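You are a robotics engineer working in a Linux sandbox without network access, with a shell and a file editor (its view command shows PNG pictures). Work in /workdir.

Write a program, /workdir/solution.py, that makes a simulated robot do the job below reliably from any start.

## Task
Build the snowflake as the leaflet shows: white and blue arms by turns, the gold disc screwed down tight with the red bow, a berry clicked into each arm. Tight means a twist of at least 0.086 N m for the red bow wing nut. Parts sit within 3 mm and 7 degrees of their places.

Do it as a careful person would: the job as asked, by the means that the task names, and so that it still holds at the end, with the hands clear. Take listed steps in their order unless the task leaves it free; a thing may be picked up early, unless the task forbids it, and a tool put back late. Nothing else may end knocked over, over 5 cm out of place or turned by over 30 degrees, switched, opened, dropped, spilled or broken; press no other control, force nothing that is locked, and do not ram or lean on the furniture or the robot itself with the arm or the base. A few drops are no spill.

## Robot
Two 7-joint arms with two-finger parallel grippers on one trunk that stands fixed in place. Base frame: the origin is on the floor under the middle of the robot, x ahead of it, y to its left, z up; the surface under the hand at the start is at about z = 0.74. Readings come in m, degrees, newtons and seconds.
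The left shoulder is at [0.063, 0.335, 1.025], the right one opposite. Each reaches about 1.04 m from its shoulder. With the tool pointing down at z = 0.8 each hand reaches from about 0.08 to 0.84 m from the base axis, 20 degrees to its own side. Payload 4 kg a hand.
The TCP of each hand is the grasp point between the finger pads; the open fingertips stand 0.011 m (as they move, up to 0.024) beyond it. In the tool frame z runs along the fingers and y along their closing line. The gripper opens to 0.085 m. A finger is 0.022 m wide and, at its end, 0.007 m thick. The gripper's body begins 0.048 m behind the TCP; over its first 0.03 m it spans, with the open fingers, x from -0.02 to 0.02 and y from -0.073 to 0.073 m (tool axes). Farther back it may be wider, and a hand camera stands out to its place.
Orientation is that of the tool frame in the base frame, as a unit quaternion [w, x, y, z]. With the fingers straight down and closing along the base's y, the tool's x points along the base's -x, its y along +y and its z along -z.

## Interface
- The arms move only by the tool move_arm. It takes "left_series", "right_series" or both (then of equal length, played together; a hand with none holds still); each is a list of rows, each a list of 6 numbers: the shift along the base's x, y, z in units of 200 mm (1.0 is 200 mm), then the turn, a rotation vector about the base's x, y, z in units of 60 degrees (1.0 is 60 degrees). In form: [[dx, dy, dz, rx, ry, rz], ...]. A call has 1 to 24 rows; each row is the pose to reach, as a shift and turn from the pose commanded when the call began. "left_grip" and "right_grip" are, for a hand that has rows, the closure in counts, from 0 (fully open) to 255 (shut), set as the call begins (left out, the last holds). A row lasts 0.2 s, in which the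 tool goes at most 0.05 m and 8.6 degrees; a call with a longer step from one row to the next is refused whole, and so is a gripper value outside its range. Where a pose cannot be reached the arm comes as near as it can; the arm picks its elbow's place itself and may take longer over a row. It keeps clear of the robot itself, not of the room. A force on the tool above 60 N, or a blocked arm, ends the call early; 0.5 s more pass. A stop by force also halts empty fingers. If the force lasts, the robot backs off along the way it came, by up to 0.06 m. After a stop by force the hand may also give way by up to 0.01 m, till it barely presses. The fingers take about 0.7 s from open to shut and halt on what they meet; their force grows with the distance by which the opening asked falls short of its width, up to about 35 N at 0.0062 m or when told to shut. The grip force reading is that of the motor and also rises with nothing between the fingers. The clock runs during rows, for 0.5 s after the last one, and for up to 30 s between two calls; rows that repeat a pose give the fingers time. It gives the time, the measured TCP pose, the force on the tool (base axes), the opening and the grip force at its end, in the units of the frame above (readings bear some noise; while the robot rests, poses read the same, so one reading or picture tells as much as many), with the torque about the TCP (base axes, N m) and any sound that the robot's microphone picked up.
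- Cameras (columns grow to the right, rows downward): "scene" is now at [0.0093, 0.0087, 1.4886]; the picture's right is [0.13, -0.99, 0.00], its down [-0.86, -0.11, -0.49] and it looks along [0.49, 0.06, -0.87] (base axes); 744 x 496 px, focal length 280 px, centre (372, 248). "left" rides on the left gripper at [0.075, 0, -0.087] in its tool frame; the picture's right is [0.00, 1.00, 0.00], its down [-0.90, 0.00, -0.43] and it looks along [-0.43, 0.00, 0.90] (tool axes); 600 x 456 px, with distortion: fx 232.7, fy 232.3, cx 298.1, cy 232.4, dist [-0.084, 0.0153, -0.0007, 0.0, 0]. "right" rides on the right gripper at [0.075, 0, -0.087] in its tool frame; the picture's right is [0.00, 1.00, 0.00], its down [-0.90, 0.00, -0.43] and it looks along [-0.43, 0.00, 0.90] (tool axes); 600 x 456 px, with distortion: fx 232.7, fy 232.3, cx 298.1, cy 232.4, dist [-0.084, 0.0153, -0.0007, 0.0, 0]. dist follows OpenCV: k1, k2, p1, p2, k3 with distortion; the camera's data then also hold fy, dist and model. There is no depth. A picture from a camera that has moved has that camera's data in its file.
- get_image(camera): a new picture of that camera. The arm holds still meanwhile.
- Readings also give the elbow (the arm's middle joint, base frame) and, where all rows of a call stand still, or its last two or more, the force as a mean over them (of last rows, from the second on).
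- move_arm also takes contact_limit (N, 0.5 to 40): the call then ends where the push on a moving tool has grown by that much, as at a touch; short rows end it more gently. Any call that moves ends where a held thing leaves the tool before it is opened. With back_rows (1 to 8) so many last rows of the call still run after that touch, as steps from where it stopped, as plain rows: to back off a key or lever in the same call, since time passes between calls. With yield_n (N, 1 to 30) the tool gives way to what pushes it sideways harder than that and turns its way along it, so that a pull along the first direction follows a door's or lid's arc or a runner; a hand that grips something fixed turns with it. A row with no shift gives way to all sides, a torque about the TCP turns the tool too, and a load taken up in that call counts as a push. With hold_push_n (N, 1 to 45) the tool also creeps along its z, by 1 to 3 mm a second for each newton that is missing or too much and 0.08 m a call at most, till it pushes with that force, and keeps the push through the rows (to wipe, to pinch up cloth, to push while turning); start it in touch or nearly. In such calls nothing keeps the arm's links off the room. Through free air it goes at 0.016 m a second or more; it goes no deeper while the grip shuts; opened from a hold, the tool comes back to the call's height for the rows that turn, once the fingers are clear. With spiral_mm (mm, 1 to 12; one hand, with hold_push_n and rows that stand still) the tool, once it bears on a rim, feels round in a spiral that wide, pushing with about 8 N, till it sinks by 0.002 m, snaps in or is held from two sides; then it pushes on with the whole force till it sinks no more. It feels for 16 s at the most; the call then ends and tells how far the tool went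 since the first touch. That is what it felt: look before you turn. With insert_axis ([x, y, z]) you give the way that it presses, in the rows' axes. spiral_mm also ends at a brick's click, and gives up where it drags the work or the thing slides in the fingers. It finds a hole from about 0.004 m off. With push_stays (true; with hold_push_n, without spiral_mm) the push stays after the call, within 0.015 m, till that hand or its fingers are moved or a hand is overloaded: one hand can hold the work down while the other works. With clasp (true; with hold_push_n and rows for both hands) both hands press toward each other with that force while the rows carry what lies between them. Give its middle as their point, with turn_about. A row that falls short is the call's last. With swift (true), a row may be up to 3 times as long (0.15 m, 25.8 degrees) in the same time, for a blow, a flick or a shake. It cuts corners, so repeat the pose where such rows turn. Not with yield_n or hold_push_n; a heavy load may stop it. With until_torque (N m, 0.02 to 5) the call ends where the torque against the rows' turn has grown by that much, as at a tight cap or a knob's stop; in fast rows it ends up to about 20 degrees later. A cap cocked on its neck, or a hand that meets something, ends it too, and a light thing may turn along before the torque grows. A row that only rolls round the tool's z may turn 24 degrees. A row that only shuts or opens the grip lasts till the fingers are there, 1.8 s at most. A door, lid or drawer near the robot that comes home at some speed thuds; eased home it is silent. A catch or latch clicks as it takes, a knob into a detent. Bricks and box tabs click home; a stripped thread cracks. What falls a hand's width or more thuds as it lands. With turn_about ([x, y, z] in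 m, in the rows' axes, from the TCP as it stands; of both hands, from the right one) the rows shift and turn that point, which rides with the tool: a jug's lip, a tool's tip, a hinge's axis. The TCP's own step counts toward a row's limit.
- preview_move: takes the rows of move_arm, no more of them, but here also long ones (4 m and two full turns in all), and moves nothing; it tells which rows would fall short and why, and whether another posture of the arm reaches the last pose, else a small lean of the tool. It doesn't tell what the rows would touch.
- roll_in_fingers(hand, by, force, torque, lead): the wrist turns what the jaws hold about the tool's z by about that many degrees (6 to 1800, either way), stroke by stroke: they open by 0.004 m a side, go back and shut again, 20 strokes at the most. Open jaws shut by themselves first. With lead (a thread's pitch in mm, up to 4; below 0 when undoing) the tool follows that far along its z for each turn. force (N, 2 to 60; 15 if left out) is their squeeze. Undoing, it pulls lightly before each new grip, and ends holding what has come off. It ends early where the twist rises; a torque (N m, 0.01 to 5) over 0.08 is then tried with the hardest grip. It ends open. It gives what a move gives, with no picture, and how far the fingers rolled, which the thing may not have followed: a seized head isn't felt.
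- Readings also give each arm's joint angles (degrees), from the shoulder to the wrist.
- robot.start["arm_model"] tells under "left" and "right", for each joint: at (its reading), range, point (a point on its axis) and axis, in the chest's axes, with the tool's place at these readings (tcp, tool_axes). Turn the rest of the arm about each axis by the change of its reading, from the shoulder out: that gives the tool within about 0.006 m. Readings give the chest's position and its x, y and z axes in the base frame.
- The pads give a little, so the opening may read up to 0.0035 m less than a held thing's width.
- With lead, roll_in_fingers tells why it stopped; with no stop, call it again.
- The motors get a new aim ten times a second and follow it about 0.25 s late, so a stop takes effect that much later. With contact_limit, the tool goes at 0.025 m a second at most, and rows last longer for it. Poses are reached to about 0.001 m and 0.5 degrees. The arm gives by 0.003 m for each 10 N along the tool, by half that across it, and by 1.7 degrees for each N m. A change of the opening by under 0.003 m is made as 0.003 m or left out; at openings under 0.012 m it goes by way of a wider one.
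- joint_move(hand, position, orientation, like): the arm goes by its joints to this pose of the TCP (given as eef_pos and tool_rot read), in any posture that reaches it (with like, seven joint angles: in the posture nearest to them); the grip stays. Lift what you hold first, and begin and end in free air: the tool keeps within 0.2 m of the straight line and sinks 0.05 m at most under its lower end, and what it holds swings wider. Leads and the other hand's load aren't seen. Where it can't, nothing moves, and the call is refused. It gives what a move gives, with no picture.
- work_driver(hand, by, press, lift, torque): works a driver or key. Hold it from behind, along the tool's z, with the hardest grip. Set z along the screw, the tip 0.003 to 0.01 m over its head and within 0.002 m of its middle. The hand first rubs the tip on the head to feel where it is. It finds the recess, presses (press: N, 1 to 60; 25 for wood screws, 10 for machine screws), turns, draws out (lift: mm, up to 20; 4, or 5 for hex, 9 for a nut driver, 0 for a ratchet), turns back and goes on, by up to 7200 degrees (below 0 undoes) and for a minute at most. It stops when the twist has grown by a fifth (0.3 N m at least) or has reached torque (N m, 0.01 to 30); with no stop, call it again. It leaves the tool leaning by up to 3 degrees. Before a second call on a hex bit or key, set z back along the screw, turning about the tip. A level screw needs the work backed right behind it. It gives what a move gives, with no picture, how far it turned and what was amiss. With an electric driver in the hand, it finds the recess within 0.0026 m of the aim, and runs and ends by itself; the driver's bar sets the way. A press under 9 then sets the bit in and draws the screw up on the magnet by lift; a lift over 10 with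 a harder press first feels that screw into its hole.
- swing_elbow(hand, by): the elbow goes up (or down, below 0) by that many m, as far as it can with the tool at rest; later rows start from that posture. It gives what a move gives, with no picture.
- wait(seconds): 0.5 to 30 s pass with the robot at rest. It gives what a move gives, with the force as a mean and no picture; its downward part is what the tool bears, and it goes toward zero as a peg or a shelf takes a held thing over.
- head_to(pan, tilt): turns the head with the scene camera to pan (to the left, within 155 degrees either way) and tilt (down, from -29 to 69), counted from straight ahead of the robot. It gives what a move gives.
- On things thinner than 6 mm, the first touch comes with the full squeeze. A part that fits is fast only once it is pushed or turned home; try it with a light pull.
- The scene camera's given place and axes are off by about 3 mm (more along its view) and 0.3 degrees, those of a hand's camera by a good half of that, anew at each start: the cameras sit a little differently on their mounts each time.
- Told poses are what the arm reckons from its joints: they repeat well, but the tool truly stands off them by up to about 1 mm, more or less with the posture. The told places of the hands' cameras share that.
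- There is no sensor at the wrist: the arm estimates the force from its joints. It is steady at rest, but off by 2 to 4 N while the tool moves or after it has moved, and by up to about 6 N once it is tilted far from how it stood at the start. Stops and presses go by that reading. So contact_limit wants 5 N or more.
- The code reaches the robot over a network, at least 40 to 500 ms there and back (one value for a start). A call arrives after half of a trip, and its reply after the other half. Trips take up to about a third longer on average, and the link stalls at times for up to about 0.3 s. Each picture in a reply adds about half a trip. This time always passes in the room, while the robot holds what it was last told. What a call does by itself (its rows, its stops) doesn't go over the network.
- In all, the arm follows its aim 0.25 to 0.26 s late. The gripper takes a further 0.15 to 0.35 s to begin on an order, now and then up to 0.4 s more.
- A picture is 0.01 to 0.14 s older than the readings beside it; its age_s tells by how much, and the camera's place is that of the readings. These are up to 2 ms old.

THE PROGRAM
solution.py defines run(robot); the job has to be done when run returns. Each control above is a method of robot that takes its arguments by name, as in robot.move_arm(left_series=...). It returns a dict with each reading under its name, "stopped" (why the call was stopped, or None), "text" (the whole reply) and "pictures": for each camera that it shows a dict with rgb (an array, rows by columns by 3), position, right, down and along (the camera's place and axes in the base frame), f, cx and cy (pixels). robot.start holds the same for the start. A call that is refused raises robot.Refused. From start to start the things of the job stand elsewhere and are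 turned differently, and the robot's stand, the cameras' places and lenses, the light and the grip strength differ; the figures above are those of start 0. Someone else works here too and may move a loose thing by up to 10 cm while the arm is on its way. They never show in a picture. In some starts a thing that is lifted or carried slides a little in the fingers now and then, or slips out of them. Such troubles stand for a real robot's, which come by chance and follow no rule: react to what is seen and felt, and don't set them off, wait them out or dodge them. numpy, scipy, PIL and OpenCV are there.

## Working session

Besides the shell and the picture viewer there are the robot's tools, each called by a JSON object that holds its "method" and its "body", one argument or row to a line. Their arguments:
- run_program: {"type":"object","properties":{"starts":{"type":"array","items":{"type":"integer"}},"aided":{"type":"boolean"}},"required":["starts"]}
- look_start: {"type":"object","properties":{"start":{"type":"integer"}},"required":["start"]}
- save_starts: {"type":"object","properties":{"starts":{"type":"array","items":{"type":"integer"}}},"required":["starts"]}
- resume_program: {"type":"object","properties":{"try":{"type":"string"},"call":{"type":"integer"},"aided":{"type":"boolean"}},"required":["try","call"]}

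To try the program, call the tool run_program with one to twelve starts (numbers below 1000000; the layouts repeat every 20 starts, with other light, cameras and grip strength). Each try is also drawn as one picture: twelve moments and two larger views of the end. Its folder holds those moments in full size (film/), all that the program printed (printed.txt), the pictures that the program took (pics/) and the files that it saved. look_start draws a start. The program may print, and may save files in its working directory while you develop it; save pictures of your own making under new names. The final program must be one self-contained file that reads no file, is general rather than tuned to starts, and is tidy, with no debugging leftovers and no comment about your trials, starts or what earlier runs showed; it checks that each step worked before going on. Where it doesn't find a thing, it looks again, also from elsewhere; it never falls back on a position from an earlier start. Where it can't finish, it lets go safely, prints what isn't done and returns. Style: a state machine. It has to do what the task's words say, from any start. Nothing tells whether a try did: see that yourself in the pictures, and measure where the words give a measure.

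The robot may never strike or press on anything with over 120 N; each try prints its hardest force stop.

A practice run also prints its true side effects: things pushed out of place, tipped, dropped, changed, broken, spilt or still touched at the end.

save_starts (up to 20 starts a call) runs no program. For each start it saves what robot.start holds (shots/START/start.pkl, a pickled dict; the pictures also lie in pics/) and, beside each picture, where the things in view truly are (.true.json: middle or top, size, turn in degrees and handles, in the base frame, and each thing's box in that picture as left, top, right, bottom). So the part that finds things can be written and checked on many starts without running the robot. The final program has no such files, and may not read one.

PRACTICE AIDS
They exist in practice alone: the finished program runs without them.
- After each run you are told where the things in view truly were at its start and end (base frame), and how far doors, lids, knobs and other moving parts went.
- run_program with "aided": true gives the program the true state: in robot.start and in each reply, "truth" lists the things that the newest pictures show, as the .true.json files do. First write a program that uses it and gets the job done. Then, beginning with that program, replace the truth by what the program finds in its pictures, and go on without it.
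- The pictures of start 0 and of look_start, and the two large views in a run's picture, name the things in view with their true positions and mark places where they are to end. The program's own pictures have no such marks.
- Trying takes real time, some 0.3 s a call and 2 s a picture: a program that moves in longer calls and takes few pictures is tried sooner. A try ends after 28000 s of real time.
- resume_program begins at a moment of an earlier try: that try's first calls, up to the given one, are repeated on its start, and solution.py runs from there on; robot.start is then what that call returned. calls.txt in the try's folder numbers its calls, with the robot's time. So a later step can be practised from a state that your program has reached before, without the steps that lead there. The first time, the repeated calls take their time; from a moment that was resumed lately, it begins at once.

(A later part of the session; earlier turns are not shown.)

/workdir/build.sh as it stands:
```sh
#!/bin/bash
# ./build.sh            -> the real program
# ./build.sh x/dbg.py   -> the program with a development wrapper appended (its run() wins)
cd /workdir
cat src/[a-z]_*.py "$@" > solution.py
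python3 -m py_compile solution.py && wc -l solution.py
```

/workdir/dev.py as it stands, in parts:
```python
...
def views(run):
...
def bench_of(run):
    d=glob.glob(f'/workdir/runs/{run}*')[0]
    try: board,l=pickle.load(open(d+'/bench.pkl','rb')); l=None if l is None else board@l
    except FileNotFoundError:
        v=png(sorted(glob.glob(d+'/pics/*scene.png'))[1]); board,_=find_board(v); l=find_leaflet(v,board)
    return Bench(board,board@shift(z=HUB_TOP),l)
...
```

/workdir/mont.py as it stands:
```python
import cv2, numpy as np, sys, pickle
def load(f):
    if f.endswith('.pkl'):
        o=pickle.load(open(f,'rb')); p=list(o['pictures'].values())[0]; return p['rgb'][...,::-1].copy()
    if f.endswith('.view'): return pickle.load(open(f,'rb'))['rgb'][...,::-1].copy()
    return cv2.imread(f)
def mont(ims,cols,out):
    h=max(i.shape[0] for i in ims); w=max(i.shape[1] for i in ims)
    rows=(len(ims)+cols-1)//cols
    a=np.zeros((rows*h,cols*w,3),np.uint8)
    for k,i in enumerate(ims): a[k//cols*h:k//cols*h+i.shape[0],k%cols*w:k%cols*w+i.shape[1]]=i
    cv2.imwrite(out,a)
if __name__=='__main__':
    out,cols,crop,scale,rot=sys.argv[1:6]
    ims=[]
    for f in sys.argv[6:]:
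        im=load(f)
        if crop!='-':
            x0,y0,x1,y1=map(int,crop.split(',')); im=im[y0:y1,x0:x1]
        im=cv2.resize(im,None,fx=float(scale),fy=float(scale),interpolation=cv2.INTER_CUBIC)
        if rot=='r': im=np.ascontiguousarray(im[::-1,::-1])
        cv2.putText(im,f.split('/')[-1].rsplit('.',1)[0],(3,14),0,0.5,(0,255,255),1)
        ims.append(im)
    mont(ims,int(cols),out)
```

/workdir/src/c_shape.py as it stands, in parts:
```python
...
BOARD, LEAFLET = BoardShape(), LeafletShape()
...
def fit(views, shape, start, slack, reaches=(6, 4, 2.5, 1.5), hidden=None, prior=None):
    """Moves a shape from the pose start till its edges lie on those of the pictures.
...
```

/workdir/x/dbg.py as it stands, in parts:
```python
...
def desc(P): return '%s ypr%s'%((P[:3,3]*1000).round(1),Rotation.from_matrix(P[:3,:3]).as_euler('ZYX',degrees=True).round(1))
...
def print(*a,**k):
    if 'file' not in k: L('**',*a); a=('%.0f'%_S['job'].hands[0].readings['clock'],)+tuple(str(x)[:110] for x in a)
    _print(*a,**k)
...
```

```bash
cd /workdir && cat src/b_view* src/d_find*; cat dev.py
```

```text
# ---------------------------------------------------------------- pictures

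class View:
    """A picture with its camera. A hand's camera has its mount in the tool frame and the opening."""

    def __init__(self, picture, mount=None, gap=0.085):
        self.rgb = picture["rgb"].astype(np.float32)
        self.eye = np.array(picture["position"], float)
        axes = np.array([picture["right"], picture["down"], picture["along"]], float).T
        self.axes = Rotation.from_matrix(axes).as_matrix()
        self.pose = shift(*self.eye)
        self.pose[:3, :3] = self.axes
        self.focal = np.array([picture["f"], picture.get("fy", picture["f"])])
        self.centre = np.array([picture["cx"], picture["cy"]])
        self.dist = np.array(picture.get("dist", np.zeros(5)), float)
        self.channels = {}
        self.fingers = np.zeros(self.rgb.shape[:2], np.uint8)
        if mount is not None:
            self.tool = self.pose @ inverse(mount)
            self.fingers = self.cover([apply(self.tool, piece) for piece in finger_pieces(gap)])

    def within(self, frame):
        """The same picture, with its camera given in another frame."""
        view = copy(self)
        view.pose = inverse(frame) @ self.pose
        view.eye, view.axes = view.pose[:3, 3], view.pose[:3, :3]
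        return view

    def project(self, points):
        q = (np.asarray(points) - self.eye) @ self.axes
        depth = np.maximum(q[..., 2], 1e-3)
        x, y = q[..., 0] / depth, q[..., 1] / depth
        r = np.minimum(x * x + y * y, 6.0)
        k1, k2, p1, p2, k3 = self.dist
        g = 1 + r * (k1 + r * (k2 + r * k3))
        u = x * g + 2 * p1 * x * y + p2 * (r + 2 * x * x)
        v = y * g + p1 * (r + 2 * y * y) + 2 * p2 * x * y
        return np.stack([u, v], -1) * self.focal + self.centre

    def ray(self, pixel):
        seen = (np.asarray(pixel, float) - self.centre) / self.focal
        xy = seen.copy()
        for _ in range(12):
            point = self.eye + self.axes @ np.r_[xy, 1.0]
            xy += seen - (self.project(point) - self.centre) / self.focal
        return unit(self.axes @ np.r_[xy, 1.0])

    def on_level(self, pixel, z):
        ray = self.ray(pixel)
        return self.eye + ray * (z - self.eye[2]) / min(ray[2], -0.05)

    def cover(self, pieces, grow=2):
        """The mask of the pixels that these convex pieces cover."""
        mask = np.zeros(self.rgb.shape[:2], np.uint8)
        for piece in pieces:
            piece = piece[unit(piece - self.eye) @ self.axes[:, 2] > 0.15]
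            if len(piece):
                cv2.fillConvexPoly(mask, cv2.convexHull(np.round(self.project(piece)).astype(np.int32)), 1)
        return cv2.dilate(mask, np.ones((2 * grow + 1, 2 * grow + 1), np.uint8))

    def shows(self, pixels, hidden=None, border=4):
        """Which of these pixels lie in the picture and outside the mask hidden."""
        height, width = self.fingers.shape
        u, v = np.round(np.clip(pixels, -9, 9999)).astype(int).T
        inside = (u >= border) & (u < width - border) & (v >= border) & (v < height - border)
        mask = self.fingers if hidden is None else hidden
        return (inside & (mask[v.clip(0, height - 1), u.clip(0, width - 1)] == 0)).T

    def channel(self, mix):
        """The picture as one slightly smoothed channel, mixed from red, green and blue."""
        if mix not in self.channels:
            self.channels[mix] = cv2.GaussianBlur(self.rgb @ np.float32(mix), (0, 0), 0.6)
        return self.channels[mix]


def sample(image, pixels):
    return map_coordinates(image, [pixels[..., 1], pixels[..., 0]], order=1, mode="nearest")


# ---------------------------------------------------------------- the hand's shape

def fingertip(gap):
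    """How far the fingertips stand beyond the TCP at this opening."""
    return np.interp(gap, np.array([0, 18, 28, 38, 52, 69, 85]) * MM,
                     np.array([24.1, 24.0, 23.6, 22.8, 20.6, 16.6, 11.0]) * MM)


def finger_pieces(gap):
    """The fingers and the palm as convex pieces in the tool frame; the two pads come first."""
    y, tip = gap / 2 / MM, fingertip(gap) / MM
    knuckle = np.interp(gap, [0, 0.018, 0.052, 0.085], [62, 66, 71, 74])
    side = [box(-11, 11, y, y + 7.5, tip - 38, tip),
            box(-11, 11, y + 7, y + 13, tip - 40, tip - 6),
            np.vstack([box(-14, 14, y + 1, y + 28, tip - 52, tip - 41),
                       box(-14, 14, knuckle - 14, knuckle, -85, -65)]),
            np.vstack([box(-19.5, 19.5, y, y + 13, tip - 50, tip - 38),
                       box(-19.5, 19.5, 7, 20, -80, -68)])]
    pieces = [piece * [1, sign, 1] for piece in side for sign in (1, -1)]
    return [piece * MM for piece in pieces + [box(-18, 18, -32, 32, -100, -47)]]


WRIST_PIECES = [piece * MM for piece in (
    np.vstack([ring(39, -100), ring(39, -160)]),
    np.vstack([ring(42, -160), ring(48, -330)]),
    box(35, 102, -20, 20, -128, -82),
    box(-58, -30, -21, 21, -121, -82),
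    box(35, 90, -47, 47, -174, -132))]
WRIST_CLOUD = surface(WRIST_PIECES, 16 * MM)


@lru_cache(maxsize=None)
def finger_cloud(millimetres):
    pieces = finger_pieces(millimetres * MM)
    return np.vstack([surface(pieces[:4], 3.5 * MM), surface(pieces[4:], 10 * MM)])


def hand_cloud(*gaps):
    """Points all over the hand, with the fingers at each of these openings."""
    return np.vstack([WRIST_CLOUD] + [finger_cloud(round(gap / MM)) for gap in gaps])


# ---------------------------------------------------------------- finding things

NEAR = 0.24         # a picture from nearer than this shows a part well enough to grip it


def contrast(view, edges, poses, pixels=1.2):
    """For each pose, how clearly the picture falls across these edges, from -1 to 1."""
    poses = np.asarray(poses)
    width = pixels * np.linalg.norm(poses[0, :3, 3] - view.eye) / view.focal[0]
    inner, outer = (sample(view.channel(edges.mix), view.project(
        (edges.points + side * width * edges.outward) @ poses[:, :3, :3].transpose(0, 2, 1)
        + poses[:, None, :3, 3])) for side in (-1, 1))
    return np.mean((inner - outer) / (abs(inner - outer) + 15), axis=1)


class TopView:
    """What a picture shows of one level, as if seen from straight above."""
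    CELL = 2.8 * MM

    def __init__(self, view, level, limits, hidden):
        self.view = view
        x, y = np.meshgrid(np.arange(*limits[:2], self.CELL), np.arange(*limits[2:], self.CELL), indexing="ij")
        points = np.stack([x, y, np.full_like(x, level)], -1)
        pixels = view.project(points)
        shown = view.shows(pixels, hidden) & (unit(points - view.eye)[..., 2] < -0.5)
        left, top, width, height = cv2.boundingRect(shown.astype(np.uint8))
        part = np.s_[top:top + max(height, 8), left:left + max(width, 8)]
        self.points, self.pixels, self.shown = points[part], pixels[part].astype(np.float32), shown[part]

    def covers(self, point):
        return bool(np.any(np.linalg.norm(self.points[self.shown] - point, axis=1) < 5 * MM))

    def spot(self, edges, yaws, least, spacing, most):
        """Where an outline shows best: up to most poses, at least spacing apart, the clearest first."""
        image = cv2.remap(self.view.channel(edges.mix), self.pixels, None, cv2.INTER_LINEAR)
        slope = np.stack(np.gradient(cv2.GaussianBlur(image, (0, 0), 0.8)))
        slope *= self.shown / (np.hypot(*slope) + 4)
        half = int(np.linalg.norm(edges.points[:, :2], axis=1).max() / self.CELL) + 2
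        scores = []
        for yaw in yaws:
            cells = np.round(apply(turn("z", yaw), edges.points)[:, :2] / self.CELL).astype(int) + half
            stencil = np.zeros((2 * half + 1, 2 * half + 1, 2), np.float32)
            np.add.at(stencil, tuple(cells.T), -apply(turn("z", yaw), edges.outward)[:, :2] / len(cells))
            scores.append(sum(cv2.filter2D(slope[k], -1, stencil[..., k], borderType=cv2.BORDER_CONSTANT)
                              for k in (0, 1)))
        score, yaw = np.max(scores, 0), np.array(yaws)[np.argmax(scores, 0)]
        found = []
        while score.max() > least and len(found) < most:
            cell = np.unravel_index(score.argmax(), score.shape)
            found.append(flat(*self.points[cell], yaw[cell]))
            cv2.circle(score, (int(cell[1]), int(cell[0])), int(spacing / self.CELL), 0, -1)
        return found


def find_board(view):
    """The poses of the board and the hub in a wide picture; None if they are not there."""
    level = TABLE_Z + BOARD_THICK
    top = TopView(view, level + HUB_TOP, (0.15, 0.9, -0.5, 0.5), None)
    for guess in top.spot(HUB.fixed_edges[0], range(-28, 32, 4), 0.25, 0.05, 4):
        hub = fit([view], HUB, guess, (8, 8, 0.1, 0.1, 0.1, 5), reaches=(2.5, 1.5))
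        starts = [flat(*hub.pose[:2, 3], level, heading(hub.pose[:3, 0]) + yaw) for yaw in (-5, -2.5, 0, 2.5, 5)]
        board = best_fit([view], BOARD, starts, (5, 5, 0.1, 0.1, 0.1, 3))
        if board.good(0.45, 0.4):
            return board.pose, placed(board.pose, hub.pose[:3, 3])
    return None


def find_leaflet(view, board):
    """The leaflet's pose behind the board; None if it is not there."""
    poses = [board @ flat(x, y, -BOARD_THICK, yaw) for x in np.arange(0.22, 0.45, 0.012)
             for y in np.arange(-0.3, 0.3, 0.012) for yaw in range(-30, 31, 3)]
    scores = contrast(view, LEAFLET.fixed_edges[0], poses, 2.5)
    slack = (15, 15, 8, 0.3, 0.3, 4)
    rough = best_fit([view], LEAFLET, [poses[i] for i in np.argsort(-scores)[:10]], slack).pose
    near = [rough @ shift(x * MM, y * MM) for x in range(-9, 10, 3) for y in range(-9, 10, 3)]
    leaflet = best_fit([view], LEAFLET, near, slack, reaches=(2, 1.5))
    upright = flat(*leaflet.pose[:2, 3], TABLE_Z, heading(leaflet.pose[:3, 0]))
    return upright if leaflet.good(0.55, 0.5) else None


def colour_at(view, points):
    pixels = view.project(points)
    return np.array([np.median(sample(view.rgb[..., k], pixels)) for k in range(3)])


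def lying(position, azimuth, dip=0.0):
    """The pose of a berry whose stem points to that azimuth and dips by that angle."""
    return flat(*position, azimuth + 180) @ turn("y", 90 - dip)


def standing_berry(views, seat, hidden=None):
    """Fits a berry that stands in a hole, at its seat or above it. Only its ball counts for the match."""
    fits = [fit(views, BERRY, shift(*seat + UP * z * MM), (0.5, 0.5, 3, 0.01, 0.01, 0.01), (3, 2, 1.5), hidden)
            for z in (0, 3, 6, 9)]
    return max((replace(berry, match=berry.matches[0]) for berry in fits), key=lambda berry: berry.match)


def tilt_of(pose):
    return angle_between(pose[:3, 2], UP)


@dataclass(eq=False)
class Thing:
    kind: str
    pose: np.ndarray
    distance: float = 0.0       # from the camera that measured it
    troubles: int = 0
    layings: int = 0
    fast: bool = False          # of a built-in bow or berry: it is screwed tight or clicked home

    @property
    def position(self):
        return self.pose[:3, 3]

    @property
    def pieces(self):
        return [apply(self.pose, piece) for piece in SHAPES[self.kind].pieces]

    def same_as(self, other):
        near = 11 * MM if self.kind == "berry" else 22 * MM
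        return self.kind == other.kind and apart(self.position, other.position) < near


class Finder:
    """Finds the loose parts in a picture. With a second one from another side, it is sure of heights and tilts."""
    HEIGHTS = {"white": ARM_THICK, "blue": ARM_THICK, "disc": 0.0}      # of their origins over what they lie on

    def __init__(self, bench, views, hidden):
        self.bench, self.views, self.hidden = bench, views, hidden
        self.view = views[0]

    @cached_property
    def top(self):
        x, y, z = self.bench.board[:3, 3]
        return TopView(self.view, z + 12 * MM, (x - 0.24, x + 0.42, y - 0.68, y + 0.68), self.hidden[0])

    def all(self):
        things = []
        for kind, pose in self.arms() + self.discs() + self.red_things():
            thing = Thing(kind, pose, np.linalg.norm(pose[:3, 3] - self.view.eye))
            if not any(thing.same_as(other) for other in things):
                things.append(thing)
        return things

    def again(self, thing):
        """Fits a thing whose pose is roughly known."""
        yaw = heading(thing.pose[:3, 0])
        if thing.kind == "berry":
            return self.berry(self.view.project(thing.position))
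        if thing.kind == "bow":
            return self.bow(apply(thing.pose, [0, 0, BOW_HEIGHT / 2]), yaw)
        return self.resting(thing.kind, [flat(*thing.position, yaw), thing.pose], self.HEIGHTS[thing.kind])

    def resting(self, kind, guesses, height):
        """Fits a part whose origin is height over one of the levels round about. Near a step it may also lean."""
        pixel, spin_slack = self.view.project(guesses[0][:3, 3]), 0.01 if kind == "disc" else 8.0
        levels = self.bench.levels(guesses[0][:3, 3], 25 * MM if kind == "bow" else 50 * MM)
        starts = [placed(guess, self.view.on_level(pixel, level + height)) for guess in guesses for level in levels]
        options = dict(hidden=self.hidden, reaches=(6, 4, 3, 2, 1.5))
        level = best_fit(self.views, SHAPES[kind], starts[:len(levels)], (5, 5, 0.4, 0.7, 0.7, spin_slack), **options)
        if len(levels) == 1 and len(self.views) == 1:
            return level
        leaning = best_fit(self.views, SHAPES[kind], starts, (5, 5, 4, 10, 10, spin_slack), **options)
        return leaning if leaning.match > level.match + 0.04 else level

    def arms(self):
        found = []
        for kind, shape in ARMS.items():
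            for guess in self.top.spot(shape.fixed_edges[0], range(0, 360, 8), 0.33, 30 * MM, 8):
                red, _, blue = colour_at(self.view, apply(guess, np.outer([-30, -20, -10, 0, 20, 30], [MM, 0, 0])))
                if (blue - red > 0.2 * (blue + red)) == (kind == "blue"):
                    arm = self.resting(kind, [guess], ARM_THICK)
                    if arm.good(0.55, 0.6):
                        found.append((arm.match, kind, arm.pose))
        return [(kind, pose) for match, kind, pose in found if not any(
            better > match and apart(pose[:3, 3], other[:3, 3]) < 22 * MM for better, _, other in found)]

    def discs(self):
        guesses = self.top.spot(circle_edges(DISC_RADIUS, 0, GOLD, 60), [0], 0.4, 50 * MM, 2)
        fits = [self.resting("disc", [guess], 0.0) for guess in guesses]
        return [("disc", disc.pose) for disc in fits if disc.good(0.5, 0.5)][:1]

    def red_things(self):
        view, level = self.view, self.top.points[0, 0, 2]
        red, glare = view.channel(RED), view.channel(PINK)
        mask = (red > 22) & ((red > 0.4 * view.channel(WHITE)) | (glare > 12)) & (self.hidden[0] == 0)
        count, labels = cv2.connectedComponents(mask.astype(np.uint8))
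        found = []
        for label in range(1, count):
            pixels = np.argwhere(labels == label)[:, ::-1]
            middle = view.on_level(pixels.mean(0), level)
            radius = BALL_RADIUS * view.focal[0] / ((middle - view.eye) @ view.axes[:, 2])
            balls = len(pixels) / (np.pi * radius ** 2) * (unit(middle - view.eye) @ view.axes[:, 2])
            if not 0.35 < balls < 7 or not self.top.covers(middle):
                continue
            if balls > 1.6:
                spread = np.cov(np.array([view.on_level(p, level)[:2] for p in pixels[::len(pixels) // 60 + 1]]).T)
                bow = self.bow(middle, heading(np.linalg.eigh(spread)[1][:, 1]))
                if bow.good(0.55, 0.6):
                    found.append(("bow", bow.pose))
                    pixels = pixels[view.shows(pixels, view.cover(Thing("bow", bow.pose).pieces))]
            found += [("berry", berry.pose) for berry in map(self.berry, self.ball_centres(pixels, radius))
                      if berry.good(0.5, 0.5)]
        return found

    def ball_centres(self, pixels, radius):
        """The middles of the round patches of that radius that make up a blob."""
        mask = np.zeros_like(self.hidden[0])
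        mask[pixels[:, 1], pixels[:, 0]] = 1
        depth = cv2.GaussianBlur(cv2.distanceTransform(mask, cv2.DIST_L2, 5), (0, 0), radius / 5)
        centres = []
        while depth.max() > 0.45 * radius:
            centres.append(cv2.minMaxLoc(depth)[3])
            cv2.circle(depth, centres[-1], int(1.6 * radius), 0, -1)
        return centres

    def bow(self, middle, yaw):
        """The bow on its foot, on a side or on its head."""
        fits = []
        for roll, handicap in ((0, 0.0), (90, 0.03), (-90, 0.03), (180, 0.06)):
            pose = flat(*middle, yaw) @ turn("x", roll) @ shift(z=-BOW_HEIGHT / 2)
            bow = self.resting("bow", [pose], pose[2, 3] - middle[2] + BOW_HEIGHT / 2)
            fits.append((bow.match - handicap, bow))
        return max(fits, key=lambda option: option[0])[1]

    def berry(self, pixel):
        """A berry that stands in the rack or in an arm, or lies or stands on one of the levels round about.

        The match that is returned is that of its ball.
        """
        view, bench, fits = self.view, self.bench, []
        options = dict(reaches=(3, 2, 1.5), hidden=self.hidden)
        in_rack = view.on_level(pixel, bench.board[2, 3] + RACK_TOP + BERRY_SEAT)
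        if bench.over_rack(in_rack):
            berry = fit(self.views, BERRY, shift(*in_rack), (3, 3, 0.3, 0.01, 0.01, 0.01), **options)
            fits.append((berry.matches[0] + 0.7, berry))
        for seat in bench.berry_seats().values():
            if apart(view.on_level(pixel, seat[2] + 4 * MM), seat) < 8 * MM:
                berry = standing_berry(self.views, seat, self.hidden)
                fits.append((berry.match + 0.7, berry))
        for level in bench.levels(in_rack, 20 * MM):
            ball = view.on_level(pixel, level + STEM_TIP)
            if level in bench.levels(ball, 1 * MM):
                berry = fit(self.views, BERRY, shift(*ball), (3, 3, 0.4, 0.01, 0.01, 0.01), **options)
                fits.append((berry.matches[0] + 0.5, berry))
            ball = view.on_level(pixel, level + BALL_RADIUS)
            for dip, handicap in ((0, 0.0), (RESTING_DIP, 0.0), (-35, 0.25)) * (level in bench.levels(ball, 3 * MM)):
                poses = [lying(ball, azimuth, dip) for azimuth in range(0, 360, 8)]
                scores = np.mean([contrast(each, BERRY.flanks, poses) for each in self.views], 0)
                berry = fit(self.views, BERRY, poses[scores.argmax()], (3, 3, 0.4, 2, 2, 10), **options)
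                fits.append((sum(berry.matches) + 0.2 * scores.max() - handicap, berry))
        best = max(fits, key=lambda option: option[0], default=(0, Fit(np.eye(4), 0, 0, [0, 0])))[1]
        return replace(best, match=best.matches[0])
import glob, pickle, json, time
exec(''.join(open(f).read() for f in sorted(glob.glob('/workdir/src/[a-y]_*.py'))))
from mont import mont
np.set_printoptions(precision=4, suppress=True, linewidth=170)
NOM=np.eye(4); NOM[:3,:3]=Rotation.from_matrix(np.array([[0,1,0],[-0.9026,0,-0.4305],[-0.4305,0,0.9026]]).T).as_matrix(); NOM[:3,3]=[0.075,0,-0.087]
def pview(p,gap=0.085,hand=True): return View(p,NOM if hand else None,gap)
def pk(f,gap=0.085):
    o=pickle.load(open(f,'rb')); return pview(list(o['pictures'].values())[0],gap)
def png(f,gap=0.085):
    p=json.load(open(f[:-4]+'.json')); p['rgb']=cv2.imread(f)[...,::-1]; return pview(p,gap,'scene' not in f)
def desc(P): return '%s rv%s'%((P[:3,3]*1000).round(2),Rotation.from_matrix(P[:3,:3]).as_euler('ZYX',degrees=True).round(2))
def overlay(v,items,scale=4,size=None,mask=False,centre=None):
    pts=[]
    for shape,pose in items:
        for e in shape.edges(apply(inverse(pose),v.eye)): pts.append(v.project(apply(pose,e.points)))
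    allp=np.vstack(pts) if pts else np.array([centre]); c=(allp.min(0)+allp.max(0))/2 if centre is None else np.array(centre)
    size=size or int((allp.max(0)-allp.min(0)).max()+20)
    x0,y0=np.round(c-size/2).astype(int)
    M=np.array([[scale,0,-x0*scale],[0,scale,-y0*scale]],float)
    rgb=v.rgb.copy()
    if mask: rgb[v.fingers>0,0]+=70
    im=cv2.warpAffine(rgb.clip(0,255).astype(np.uint8)[...,::-1],M,(int(size*scale),int(size*scale)),flags=cv2.INTER_CUBIC)
    for p in (allp if pts else []): cv2.circle(im,tuple(np.round((p-[x0,y0])*scale*16).astype(int)),12,(0,255,0),-1,cv2.LINE_AA,4)
    return im
def vw(f):
    v=View.__new__(View); v.__dict__=pickle.load(open(f,'rb')); v.rgb=v.rgb.astype(np.float32); return v
NOMASK=np.zeros((456,600),np.uint8)
def run_dir(n): return [d for d in sorted(glob.glob(f'/workdir/runs/0[12][09]_start{n}')) if glob.glob(d+'/right_c2.view')][-1]
def truth(n):
    out=[]
    for f in glob.glob(f'/workdir/shots/{n%20}/pics/*.true.json'):
        t=json.load(open(f))
        for x in t['things']:
            if not any(o['name']==x['name'] and np.allclose(o['centre'],x['centre']) for o in out): out.append(x)
    return out
def calibrated(n):
    d=run_dir(n); hub=[x for x in truth(n) if 'hub' in x['name']][0]['centre']; out={}
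    for h in ('left','right'):
        vs=[vw(f'{d}/{h}_c{i}.view') for i in range(3)]
        fs=[best_fit([v],HUB,[flat(hub[0]+a,hub[1]+b,.766) for a in (-.003,.003) for b in (-.003,.003)],(4,4,3,.5,.5,3)) for v in vs]
        A=np.vstack([np.c_[np.eye(3)[:,:2],v.tool[:3,:3]] for v in vs]); y=np.concatenate([f.pose[:3,3]-[0,0,.766] for f in fs])
        s=np.linalg.lstsq(A,y,rcond=None)[0]
        for k in ('s0','s1','c0','c1','c2'):
            v=vw(f'{d}/{h}_{k}.view'); v.eye=v.eye-v.tool[:3,:3]@s[2:]; v.pose[:3,3]=v.eye; out[h[0]+k]=v
    return out,hub
KIND={'white snowflake arm':'white','blue snowflake arm':'blue','gold cover disc':'disc','red berry peg':'berry','red bow wing nut':'bow'}
def middle(t):
    return apply(t.pose,{'white':[.0021,0,-.009],'blue':[.0021,0,-.009],'disc':[0,0,.007],'bow':[0,0,.007],'berry':[0,0,-.0057]}[t.kind])
def compare(things,tr,tol=.003):
    out=[]; left=list(things)
    for x in tr:
        k=KIND.get(x['name'])
        if not k: continue
        c=[t for t in left if t.kind==k and apart(middle(t),x['centre'])<.025]
        if not c: out.append(f"MISS {k} {x['centre']}"); continue
        t=min(c,key=lambda t:apart(middle(t),x['centre'])); left.remove(t)
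        e=middle(t)-x['centre']; dt=tilt_of(t.pose)-x['tilt']
        if np.linalg.norm(e)>tol or abs(dt)>8: out.append(f"{k} {x['centre']} err {(e*1000).round(1)} tilt {tilt_of(t.pose):.0f}/{x['tilt']}")
    return out+[f'EXTRA {t.kind} {t.position}' for t in left]
def true_bench(n):
    tr=truth(n); hub=[x for x in tr if 'hub' in x['name']][0]['centre']
    B=Bench(flat(*hub[:2],.749),flat(*hub[:2],.766),flat(hub[0]+.29,hub[1],.74))
    for x in tr:
        k=KIND.get(x['name'])
        if not k: continue
        c=np.array(x['centre'])
        if k in SLOTS: P=flat(*c,x['yaw']+90)@shift(-.0021,0,.009)
        elif k=='disc': P=flat(*c)@shift(z=-.007)
        elif k=='bow': P=flat(*c,x['yaw'])@turn('x',90 if x['tilt']>60 else 0)@shift(z=-.007)
        elif x['tilt']<10: P=shift(*c)@shift(z=.0057)
        else: P=lying(c,BAZ(x['yaw']),90-x['tilt'])@shift(z=.0057)
        B.loose.append(Thing(k,P,.2))
    return B
BAZ=lambda y:y
def views(run):
    d=glob.glob(f'/workdir/runs/{run}*')[0]; ds=pickle.load(open(d+'/views.pkl','rb'))
    fs=[f for f in sorted(glob.glob(d+'/pics/*.png'),key=lambda f:int(f.split('/')[-1].split('_')[0])) if 'scene' not in f and '/000_' not in f]
    assert len(fs)==len(ds),(len(fs),len(ds))
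    class Lazy:
        def __len__(s): return len(ds)
        def __getitem__(s,i):
            v=View.__new__(View); v.__dict__=dict(ds[i]); v.rgb=cv2.imread(fs[i])[...,::-1].astype(np.float32); v.channels={}; v.file=fs[i]
            v.fingers=v.cover([apply(v.tool,p) for p in finger_pieces(v.gap)]); return v
    return Lazy()
def show(ims,name='o.png',cols=3):
    ims=[(i.rgb[...,::-1].astype(np.uint8) if hasattr(i,'rgb') else i) for i in ims]
    H=max(i.shape[0] for i in ims); W=max(i.shape[1] for i in ims); rows=-(-len(ims)//cols)
    o=np.zeros((rows*H,min(cols,len(ims))*W,3),np.uint8)
    for k,i in enumerate(ims): o[k//cols*H:k//cols*H+i.shape[0],k%cols*W:k%cols*W+i.shape[1]]=i
    cv2.imwrite('/workdir/'+name,o)
def bench_of(run):
    d=glob.glob(f'/workdir/runs/{run}*')[0]
    try: board,l=pickle.load(open(d+'/bench.pkl','rb')); l=None if l is None else board@l
    except FileNotFoundError:
        v=png(sorted(glob.glob(d+'/pics/*scene.png'))[1]); board,_=find_board(v); l=find_leaflet(v,board)
    return Bench(board,board@shift(z=HUB_TOP),l)
def seen(B,v): B.loose=[]; return ' '.join(f"{t.kind[:3]}{(t.position*1e3).round().astype(int).tolist()}t{tilt_of(t.pose):.0f}" for t in B.observe(v))
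```

```bash
cd /workdir && cat src/c_shape*
```

```text
# ---------------------------------------------------------------- the parts' shapes

# Colour mixes that are high on a part and fall across its edge.
WHITE = (0.34, 0.33, 0.33)
BLUE = (-0.7, 0.0, 1.0)
GOLD = (0.6, 0.4, -1.0)
RED = (1.0, -1.25, 0.25)
PINK = (0.4, -1.4, 1.0)
WOOD = (0.2, 0.8, -0.9)
DARK = (-0.34, -0.33, -0.33)
ANY = None          # a step in any colour, either way


@dataclass
class Edges:
    """Points on a part's edges, with the way along the edge and the way out of the part."""
    points: np.ndarray
    along: np.ndarray
    outward: np.ndarray
    mix: tuple

    def where(self, keep):
        return Edges(self.points[keep], self.along[keep], self.outward[keep], self.mix)


def outline_edges(outline, z, mix, step=1.2 * MM):
    """The edges of a level face whose outline runs counter-clockwise."""
    points, along = [], []
    for a, b in zip(outline, np.roll(outline, -1, 0)):
        length = np.linalg.norm(b - a)
        count = int((length - 1.2 * MM) / step) + 1
        for s in length / 2 + (np.arange(count) - (count - 1) / 2) * step:
            points.append([*(a + (b - a) * s / length), z])
            along.append([*(b - a) / length, 0.0])
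    return Edges(np.array(points), np.array(along), np.cross(along, UP), mix)


def circle_edges(radius, z, mix, count, hole=False, x=0.0):
    radial = ring(1.0, 0.0, count)
    return Edges(radial * radius + [x, 0, z], np.cross(UP, radial), -radial if hole else radial, mix)


def outline_seen_from(eye, pieces, mix, step=0.9 * MM):
    """The edges along which a union of convex pieces stands out, as seen from eye."""
    way = unit(np.vstack(pieces).mean(0) - eye)
    right = unit(np.cross(way, np.eye(3)[np.argmin(abs(way))]))
    axes = np.array([right, np.cross(way, right)]).T

    def picture(points):
        return ((points - eye) @ axes / ((points - eye) @ way)[:, None] * 1000).astype(np.float32)

    corners = [piece[cv2.convexHull(picture(piece), returnPoints=False)[:, 0]] for piece in pieces]
    points, along, outward = [], [], []
    for k, hull in enumerate(corners):
        sides = np.roll(hull, -1, 0) - hull
        counts = np.maximum(np.round(np.linalg.norm(sides, axis=1) / step), 1).astype(int)
        side = np.repeat(np.arange(len(hull)), counts)
        share = np.concatenate([(np.arange(n) + 0.5) / n for n in counts])
        mine = hull[side] + sides[side] * share[:, None]
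        normal = unit(np.cross(sides[side], mine - eye))
        normal *= np.sign(np.sum(normal * (mine - hull.mean(0)), 1))[:, None]
        keep = np.ones(len(mine), bool)
        probe = picture(mine + normal * 0.8 * MM)
        for other in corners[:k] + corners[k + 1:]:
            a = picture(other)
            e, d = np.roll(a, -1, 0) - a, probe[:, None] - a
            cross = e[:, 0] * d[..., 1] - e[:, 1] * d[..., 0]
            keep &= ~((cross >= 0).all(1) | (cross <= 0).all(1))
        points.append(mine[keep])
        along.append(unit(sides[side])[keep])
        outward.append(normal[keep])
    return Edges(np.vstack(points), np.vstack(along), np.vstack(outward), mix)


def mirrored(half):
    """A whole outline in metres from its left half in mm, listed from tail to tip."""
    half = np.array(half, float)
    return np.vstack([half * [1, -1], half[half[:, 1] > 0][::-1]]) * MM


class Shape:
    """A part's edges to find it by and its convex pieces, in its own frame."""
    fixed_edges = ()
    pieces = ()

    def edges(self, eye):
        return self.fixed_edges


class ArmShape(Shape):
    """x runs to the tip; the origin lies on the top face between the long branches' ends."""
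    OUTLINE = mirrored([
        (-44.2, 10.55), (-26.9, 6.0), (-26.9, 8), (-12.1, 8), (-3.5, 22.9), (0, 24.35), (3.3, 22.95),
        (4.85, 18.9), (-1.45, 8), (2.8, 8.1), (6.15, 10.4), (10.7, 11.15), (15, 10.2), (17.9, 8.05),
        (22.6, 8.05), (27.8, 17.05), (31.2, 18.35), (34.45, 16.95), (36, 13.1), (33.1, 8), (35.8, 8.3),
        (48.4, 0)])

    def __init__(self, mix, squash=1.0):
        self.mix = mix
        outline = self.OUTLINE * [1, squash]
        hole = circle_edges(2.9 * MM, 0, mix, 16, hole=True, x=ARM_HOLE)
        hole.points[:, 1] *= squash
        self.fixed_edges = [outline_edges(outline, 0, mix), hole]
        count = len(outline)
        spans = [[0, 1], [2, 3, 14, 20, 21], [9, 10, 11, 12, 13]]
        groups = [span + [count - 1 - i for i in span] for span in spans]
        for branch in ([3, 4, 5, 6, 7, 8], [14, 15, 16, 17, 18, 19]):
            groups += [branch, [count - 1 - i for i in branch]]
        self.pieces = [prism(outline[group], -ARM_THICK + (4 * MM if k == 0 else 0), 0)
                       for k, group in enumerate(groups)]


class HubShape(Shape):
    """The origin lies on the top face at the stud; x runs through a slot."""

    def __init__(self):
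        sector = np.array([(42, -6.55, 0), (24.4, -11.25, 0), (24.4, 11.25, 0), (42, 6.55, 0),
                           (42, 24.25, 0)]) * MM
        self.outline = np.vstack([apply(turn("z", 60 * k), sector) for k in range(6)])[:, :2]
        self.fixed_edges = [outline_edges(self.outline, 0, WHITE)]
        self.pieces = [prism(self.outline[4::5], -HUB_TOP, 0),
                       np.vstack([ring(3 * MM, 0, 8), ring(3 * MM, STUD_TOP - HUB_TOP, 8)])]

    def rim(self):
        """The hub with only its outer edges, which stay in sight when its slots are filled."""
        edges = self.fixed_edges[0]
        radial = np.sum(edges.points * edges.outward, 1)
        shape = Shape()
        shape.fixed_edges = [edges.where((radial > 41 * MM) & (np.linalg.norm(edges.points, axis=1) > 43.2 * MM))]
        shape.pieces = self.pieces
        return shape


class DiscShape(Shape):
    """The origin lies in the middle of the underside."""

    def __init__(self):
        self.pieces = [np.vstack([ring(DISC_RADIUS, 0, 72), ring(DISC_RADIUS, 3 * MM, 72)]),
                       np.vstack([ring(BOSS_WIDTH / 2, 3 * MM), ring(BOSS_WIDTH / 2, DISC_HEIGHT)])]
        self.hole = circle_edges(3.2 * MM, DISC_HEIGHT, GOLD, 24, hole=True)

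    def edges(self, eye):
        return [outline_seen_from(eye, self.pieces, GOLD, 3 * MM), self.hole]


class BowShape(Shape):
    """The origin lies at the mouth of the thread, z along the thread and x along the wings."""

    def __init__(self):
        wing = np.array([(6, -2.7), (19.1, -7.3), (20.7, -5.2), (20.7, 5.2), (19.1, 7.3), (6, 2.7)]) * MM
        knot = np.vstack([ring(7.2 * MM, 0), ring(7.2 * MM, 11 * MM), ring(5.3 * MM, BOW_HEIGHT)])
        self.pieces = [knot] + [prism(wing * sign, 0, 12.5 * MM) for sign in (1, -1)]

    def edges(self, eye):
        return [outline_seen_from(eye, self.pieces, RED)]


class BerryShape(Shape):
    """The origin lies in the middle of the ball, and the stem runs along -z."""

    def __init__(self):
        lifts = np.radians(np.arange(-75, 90, 30))
        ball = np.vstack([ring(BALL_RADIUS * np.cos(a), BALL_RADIUS * np.sin(a), 12) for a in lifts])
        self.stem = np.vstack([ring(STEM_RADIUS, -BERRY_SEAT, 16), ring(STEM_RADIUS, 1.4 * MM - STEM_TIP, 16),
                               ring(STEM_RADIUS - 1.1 * MM, -STEM_TIP, 16)])
        self.pieces = [ball, self.stem]
        sides = np.repeat([[0, 1.0, 0], [0, -1.0, 0]], 5, 0)
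        depths = np.tile(np.linspace(10.5 * MM, STEM_TIP - 1.5 * MM, 5), 2)
        self.flanks = Edges(sides * STEM_RADIUS - np.outer(depths, UP), np.tile(UP, (10, 1)), sides, WOOD)

    def edges(self, eye):
        way, distance = unit(eye), np.linalg.norm(eye)
        radial = apply(turn_onto(UP, way + 1e-6), ring(1.0, 0.0, 48))
        lean = BALL_RADIUS / distance
        outward = radial * np.sqrt(1 - lean ** 2) + way * lean
        ball = Edges(outward * BALL_RADIUS, np.cross(way, radial), outward, RED)
        stem = outline_seen_from(eye, [self.stem], WOOD, 0.6 * MM)
        sight = unit(stem.points - eye)
        off_ball = np.linalg.norm(np.cross(sight, eye), axis=1) > BALL_RADIUS + 0.8 * MM
        return [ball.where(outward[:, 2] > -0.55), stem.where(off_ball & (stem.points[:, 2] < -9.5 * MM))]


class BoardShape(Shape):
    """The work board with its berry rack; the origin lies on the top face under the hub."""

    def __init__(self):
        self.fixed_edges = [outline_edges(rectangle(*BOARD_BOX), 0, DARK, 12 * MM)]
        self.pieces = [box(*BOARD_BOX, -BOARD_THICK, 0), box(*RACK_BOX, 0, RACK_TOP)]


class LeafletShape(Shape):
    """A card that leans back on a stand; the origin lies in the middle of its foot, x to its back."""

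    def __init__(self):
        depth, width, height = LEAFLET_SIZE
        foot, run = shift(-depth / 2, 0, 5 * MM), [LEAFLET_LEAN, height - 5 * MM]
        corners = rectangle(0, np.hypot(*run), -width / 2, width / 2)
        face, lean = outline_edges(corners, 0, WHITE, 10 * MM), turn("y", -heading(run))
        self.fixed_edges = [Edges(apply(foot @ lean, face.points), apply(lean, face.along),
                                  apply(lean, face.outward), WHITE)]
        self.pieces = [box(LEAFLET_LEAN * k / 16 - depth / 2, depth / 2, -width / 2, width / 2,
                           height * k / 16, height * (k + 1) / 16) for k in range(16)]


class AnyColour(Shape):
    """A shape whose colour is not to be relied on, as in the hand's shadow or in a glare."""

    def __init__(self, shape):
        self.shape = shape

    def edges(self, eye):
        return [replace(edges, mix=ANY) for edges in self.shape.edges(eye)]


ARMS = {"white": ArmShape(WHITE), "blue": ArmShape(BLUE)}
HUB, DISC, BOW, BERRY = HubShape(), DiscShape(), BowShape(), BerryShape()
BOARD, LEAFLET = BoardShape(), LeafletShape()
SHAPES = {**ARMS, "disc": DISC, "bow": BOW, "berry": BERRY}
CLOUDS = {kind: surface(shape.pieces, 4 * MM) for kind, shape in SHAPES.items()}


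# ---------------------------------------------------------------- fitting a shape to pictures

@dataclass
class Fit:
    pose: np.ndarray
    match: float        # the share of the edge points in sight that have an edge right at them
    seen: float         # the share of the edge points that are in sight
    matches: list       # match for each group of edges

    def good(self, match=0.6, seen=0.3):
        return self.match >= match and self.seen >= seen


def search_edges(view, edges, pose, reach, hidden):
    """Looks across each projected edge point for the three strongest steps in colour.

    Returns how the points move across their edges with the pose, and the steps' offsets in pixels.
    """
    points = apply(pose, edges.points)
    pixels = view.project(points)
    shown = view.shows(pixels, hidden) if len(points) else np.zeros(0, bool)
    points, pixels = points[shown], pixels[shown]
    slope = np.stack([view.project(points + step) - pixels for step in np.eye(3) * 1e-5], -1) / 1e-5
    along = unit(np.einsum("nij,nj->ni", slope, edges.along[shown] @ pose[:3, :3].T))
    outward = np.einsum("nij,nj->ni", slope, edges.outward[shown] @ pose[:3, :3].T)
    across = along[:, ::-1] * [1, -1]
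    across *= np.sign(np.sum(across * outward, 1))[:, None]
    steps = np.arange(-reach - 1.25, reach + 1.3, 0.25)
    lines = pixels[:, None] + steps[:, None] * across[:, None]
    mixes = [edges.mix] if edges.mix else [(0.6, 0, 0), (0, 0.6, 0), (0, 0, 0.6)]
    profiles = np.array([sum(sample(view.channel(mix), lines + k * along[:, None]) for k in (-0.7, 0, 0.7)) / 3
                         for mix in mixes])
    falls, steps = profiles[..., :-8] - profiles[..., 8:], steps[4:-4]
    fall = falls[0] if edges.mix else np.linalg.norm(falls, axis=0)
    before, here, after = fall[:, :-2], fall[:, 1:-1], fall[:, 2:]
    peak = (here >= before) & (here > after) & (here > 7) & (here > 0.3 * fall.max(1, keepdims=True, initial=0))
    exact = steps[1:-1] + 0.125 * (before - after) / np.minimum(before - 2 * here + after, -1e-6)
    best = np.argsort(-here * peak, axis=1)[:, :3]
    offsets = np.take_along_axis(np.where(peak, exact, 1e3), best, 1)
    pull = np.einsum("ni,nij->nj", across, slope)
    jacobian = np.c_[pull * MM, np.cross(points - pose[:3, 3], pull) * np.pi / 180, np.ones(len(points))]
    return jacobian, offsets


def fit(views, shape, start, slack, reaches=(6, 4, 2.5, 1.5), hidden=None, prior=None):
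    """Moves a shape from the pose start till its edges lie on those of the pictures.

    slack tells how far the pose may lie from prior (start, if there is none): in mm along the
    base axes and in degrees about them. hidden holds a mask for each view, else the fingers hide.
    """
    pose, bloom = start.copy(), 0.0
    prior = start if prior is None else prior
    stiffness = 1 / np.r_[slack, 0.15] ** 2
    hidden = hidden or [None] * len(views)
    for reach in reaches:
        found, total = [], 0
        for view, mask in zip(views, hidden):
            for edges in shape.edges(apply(inverse(pose), view.eye)):
                found.append(search_edges(view, edges, pose, reach, mask))
                total += len(edges.points)
        jacobian, offsets = (np.vstack(part) for part in zip(*found))
        if len(offsets) < 8:
            return Fit(pose, 0.0, 0.0, [0.0] * len(found))
        gone = np.r_[(pose - prior)[:3, 3] / MM, turn_between(prior, pose), 0.0]
        step = np.r_[np.zeros(6), bloom]
        for width in np.geomspace(reach * 0.6, max(reach * 0.2, 0.35), 6):
            misses = offsets - (jacobian @ step)[:, None]
            miss = misses[np.arange(len(misses)), abs(misses).argmin(1)]
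            weight = (abs(miss) < 100) / (1 + (miss / width) ** 2) ** 2 / max(width, 0.6) ** 2
            normal = jacobian.T @ (jacobian * weight[:, None]) + np.diag(stiffness)
            step += np.linalg.solve(normal, jacobian.T @ (weight * miss) - stiffness * (gone + step))
        pose = placed(spin(step[3:6]) @ pose, pose[:3, 3] + step[:3] * MM)
        bloom = step[6]
    hit = abs(offsets - (jacobian @ step)[:, None]).min(1) < 0.7
    count = len(found) // len(views)
    group = np.repeat(np.arange(len(found)) % count, [len(part[1]) for part in found])
    matches = np.bincount(group, hit, count) / np.maximum(np.bincount(group, minlength=count), 1)
    return Fit(pose, float(hit.mean()), len(hit) / total, list(matches))


def best_fit(views, shape, starts, slack, **options):
    fits = [fit(views, shape, start, slack, **options) for start in starts]
    return max(fits, key=lambda f: f.match * np.sqrt(f.seen))
```

```bash
cd /workdir && ./build.sh x/dbg.py && cp -r src old/src_037 && cat sm.sh lg.sh x/jud.py && cat > x/leaf1.py <<'EOF'
import sys; sys.path.insert(0,'/workdir')
from dev import *
B=bench_of('036_start138'); V=views('036_start138')
print(desc(B.board@B.leaflet))
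for i in range(140,min(len(V),160)):
    b=bench_of('036_start138'); v=V[i]
    l=fit([v],LEAFLET,b.board@b.leaflet,(6,6,.3,.1,.1,1),(12,8,4,2.5,1.5))
    print(i,desc(v.tool),desc(l.pose),'%.2f %.2f'%(l.match,l.seen))
EOF
./py x/leaf1.py
```

```text
2296 solution.py
#!/bin/bash
# one line per pick: what was planned, how it went
python3 - "$@" <<'P'
import sys,re,glob
for run in sys.argv[1:]:
    print('==',run); plan=''; out=[]; looks=0
    for l in open(glob.glob(f'/workdir/runs/{run}*')[0]+'/log.txt'):
        l=re.sub(r'\s+',' ',l).replace('[ ','[').strip(); t=l.split(' ')[0]
        m=re.search(r'plan (\w+) \[(.*?)\] ypr\[(.*?)\] d\S+ (\w+) cost (\S+) g(\S+) key (.*?) tool .*? ypr\[(.*?)\] place \[(.*?)\]',l)
        r=lambda s:','.join(str(round(float(x))) for x in s.split()[:2])
        if m: plan=f"{m[1][:3]}@{r(m[2])} {m[4][0]} c{m[5]} g{m[6]} t{r(m[8]).split(',')[1]} ->{m[7][-2] if m[7]!='None' else 'LAY'+r(m[9])}"
        if ' PICK' in l: out.append(f'\n{t[:-2]} {plan}')
        if ' FASTEN' in l: out.append(f'\n{t[:-2]} FASTEN')
        for w in ('SEARCH','INSPECT','swing','repose','cannot','ADOPT'):
            if ' '+w in l: out.append(w)
        if '**' in l: out.append(l[l.index('**'):][:90])
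        m=re.search(r'push \S+ \d+ N (\w+) .* peak \[(.*)\]',l)
        if m: out.append(f"push {m[1]} {max(map(int,m[2].split(',')))}N")
    print(' '.join(out))
P
#!/bin/bash
# lg.sh run t0 t1 [grep -v pattern]
awk -v a=$2 -v b=$3 '$1>=a && $1<=b' /workdir/runs/$1*/log.txt | grep -v "${4:-flew\|CHOOSE}" | sed -e 's/  */ /g' -e 's/stopped in row [0-9]* ([a-z]* hand): the force on the tool changed.*far along[^h]*/CONTACT /' -e 's/\[ /[/g' | cut -c1-${W:-210}
import glob,pickle,sys,numpy as np
np.set_printoptions(precision=1,suppress=True,linewidth=200)
def things(T):
    if isinstance(T,dict):
        if 'things' in T: return T['things']
        return [x for v in T.values() for x in things(v)]
    return list(T)
def rot(a): a=np.radians(a); return np.array([[np.cos(a),-np.sin(a)],[np.sin(a),np.cos(a)]])
def errs(T,hub,yaw,name,r):
    out=np.full((6,3),np.nan)
    for x in T:
        if name in x['name']:
            p=rot(-yaw)@(np.array(x['centre'][:2])-hub)*1e3
            if abs(np.hypot(*p)-r)>6: continue
            k=int(round(np.degrees(np.arctan2(p[1],p[0]))/60))%6
            out[k]=[*(rot(-60*k)@p-[r,0]),(x['yaw']+90-yaw-60*k+180)%360-180]
    return out
if __name__=='__main__':
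  ALL=[]
  for pat in sys.argv[1:]:
    for d in sorted(glob.glob(f'/workdir/runs/{pat}*')):
        try: T0,T=map(things,pickle.load(open(d+'/truth.pkl','rb')))
        except Exception as e: print(d,e); continue
        TS=pickle.load(open(d+'/truths.pkl','rb'))
        hubs=[x for _,_,t in TS for x in things(t) if 'hub' in x['name']]+[x for x in T if 'hub' in x['name']]
        h0,h=hubs[0],hubs[-1]; hub=np.array(h['centre'][:2]); yaw=h['yaw']+90
        a=errs(T,hub,yaw,'arm',72.1); b=errs(T,hub,yaw,'berry',80.8)
        aa=errs(T,np.array(h0['centre'][:2]),0,'arm',72.1); ba=errs(T,np.array(h0['centre'][:2]),0,'berry',80.8)
        m=lambda e:np.nanmax(np.hypot(e[:,0],e[:,1]))
        print(d.split('start')[1],'hub',(hub-h0['centre'][:2])*1e3,yaw,'y',a[:,1],'yaw',a[:,2],'max arm %.1f berry %.1f | abs arm %.1f berry %.1f'%(m(a),m(b),m(aa),m(ba)))
        ALL.append(a)
  A=np.vstack(ALL); print(np.nanmean(A,0),np.nanstd(A,0))
[781.94 -82.84 739.45] rv[ 4.93  0.1  -0.02]
140 [485.14 116.16 821.44] rv[ 74.28 -28.   130.51] [785.91 -83.86 739.29] rv[5.02 0.07 0.1 ] 1.00 0.48
141 [485.97 114.91 773.79] rv[   6.72  -54.81 -179.53] [786.09 -84.76 739.47] rv[ 4.75  0.11 -0.01] 1.00 0.27
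142 [485.95 114.92 773.89] rv[   6.73  -54.8  -179.53] [786.18 -84.67 739.47] rv[ 4.77  0.11 -0.01] 1.00 0.27
143 [485.58 114.78 823.4 ] rv[   6.7   -54.81 -179.48] [785.48 -84.6  739.46] rv[ 4.62  0.11 -0.01] 0.98 0.35
144 [ 439.8  -132.15  815.88] rv[-79.37  17.18 179.99] [784.51 -86.52 739.44] rv[ 5.26  0.1  -0.03] 1.00 0.20
145 [ 439.83 -132.19  807.11] rv[ -79.33   17.15 -179.96] [784.73 -85.71 739.44] rv[ 5.23  0.1  -0.03] 1.00 0.19
146 [ 439.79 -131.36  842.35] rv[ -78.93   17.1  -179.6 ] [784.43 -86.29 739.44] rv[ 5.24  0.1  -0.02] 1.00 0.24
147 [ 437.52 -118.91  845.19] rv[  29.94   -0.32 -179.79] [781.94 -82.84 739.45] rv[ 4.93  0.1  -0.02] 0.00 0.00
148 [ 437.73 -118.6   855.72] rv[  29.88   -0.15 -179.5 ] [781.94 -82.84 739.45] rv[ 4.93  0.1  -0.02] 0.00 0.00
149 [584.31 139.95 825.21] rv[-16.99   0.16 179.95] [785.24 -82.46 739.45] rv[ 4.91  0.11 -0.01] 1.00 0.15
150 [584.66 139.65 824.91] rv[ -71.77    0.01 -179.84] [785.15 -82.48 739.45] rv[ 4.82  0.11 -0.01] 1.00 0.13
151 [584.82 139.67 825.05] rv[ -86.68   -0.04 -179.83] [785.35 -82.15 739.46] rv[ 4.87  0.1  -0.02] 1.00 0.15
152 [584.37 138.69 824.55] rv[-142.04    0.04  179.72] [785.55 -82.52 739.46] rv[ 4.97  0.11 -0.02] 1.00 0.11
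153 [583.99 140.47 824.72] rv[ 53.02  -0.06 179.8 ] [785.34 -82.65 739.45] rv[ 4.93  0.09 -0.  ] 1.00 0.20
154 [584.93 140.52 824.44] rv[ -1.94  -0.04 180.  ] [785.54 -82.45 739.45] rv[ 4.95  0.1  -0.01] 0.96 0.17
155 [584.68 140.51 835.6 ] rv[  -1.92   -0.07 -180.  ] [785.47 -82.6  739.45] rv[ 4.92  0.1  -0.01] 1.00 0.18
156 [634.26 138.2  825.03] rv[-146.74    0.1   179.91] [785.47 -82.48 739.46] rv[ 4.94  0.11 -0.02] 1.00 0.19
157 [633.34 138.44 825.44] rv[158.15  -0.05 179.9 ] [784.36 -83.01 739.45] rv[ 4.62  0.1  -0.01] 1.00 0.10
158 [634.13 138.57 835.1 ] rv[158.19  -0.   179.9 ] [785.25 -82.74 739.46] rv[ 4.93  0.11 -0.02] 1.00 0.11
159 [633.78 138.74 825.36] rv[ 113.08   -0.11 -179.95] [785.05 -82.46 739.45] rv[ 4.81  0.11 -0.01] 1.00 0.13
```

{"method": "run_program", "body": {
  "starts": [138],
  "aided": true
}}

```text
start 138: the program ran to its end; ended at 996 s after 795 calls; force stops 0; side effects: none; picture: runs/038_start138/film.png
truly, at the start (base frame, m): white snowflake arm middle [0.488, 0.32, 0.756], turned -55.0 degrees; blue snowflake arm middle [0.459, 0.185, 0.758], turned -90.0 degrees; white snowflake arm middle [0.459, 0.115, 0.758], turned -90.0 degrees; blue snowflake arm middle [0.448, -0.205, 0.758], turned -67.0 degrees; white snowflake arm middle [0.46, -0.285, 0.758], turned -90.0 degrees; blue snowflake arm middle [0.399, -0.386, 0.758], turned 159.0 degrees; gold cover disc middle [0.58, -0.24, 0.756], turned -90.0 degrees; red berry peg middle [0.611, 0.343, 0.746], turned -140.0 degrees; red berry peg middle [0.578, 0.245, 0.765], turned -90.0 degrees; red berry peg middle [0.666, 0.206, 0.746], turned -83.0 degrees; red berry peg middle [0.535, 0.176, 0.757], turned 115.0 degrees; red berry peg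 middle [0.578, 0.155, 0.765], turned -90.0 degrees; red berry peg middle [0.631, 0.173, 0.757], turned -87.0 degrees; red bow wing nut middle [0.594, -0.424, 0.752], turned 121.0 degrees; snowflake hub middle [0.478, -0.05, 0.769], turned -90.0 degrees; snowflake work board middle [0.488, -0.05, 0.751], turned -90.0 degrees
truly, at the end (base frame, m): white snowflake arm middle [0.552, -0.051, 0.758], turned -91.0 degrees; blue snowflake arm middle [0.408, -0.048, 0.758], turned 88.0 degrees; white snowflake arm middle [0.441, -0.113, 0.758], turned 149.0 degrees; blue snowflake arm middle [0.516, 0.011, 0.758], turned -31.0 degrees; white snowflake arm middle [0.445, 0.013, 0.758], turned 28.0 degrees; blue snowflake arm middle [0.514, -0.113, 0.758], turned -152.0 degrees; gold cover disc middle [0.48, -0.051, 0.774], turned -91.0 degrees; red berry peg middle [0.441, 0.02, 0.769], turned 125.0 degrees; red berry peg middle [0.56, -0.051, 0.769], turned -91.0 degrees; red berry peg middle [0.518, -0.121, 0.769], turned 167.0 degrees; red berry peg middle [0.399, -0.048, 0.769], turned 45.0 degrees; red berry peg middle [0.521, 0.018, 0.769], turned -89.0 degrees; red berry peg middle [0.437, -0.121, 0.77], turned 95.0 degrees; red bow wing nut middle [0.479, -0.05, 0.788], turned 174.0 degrees
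995 The snowflake is built.
cpu 77
```

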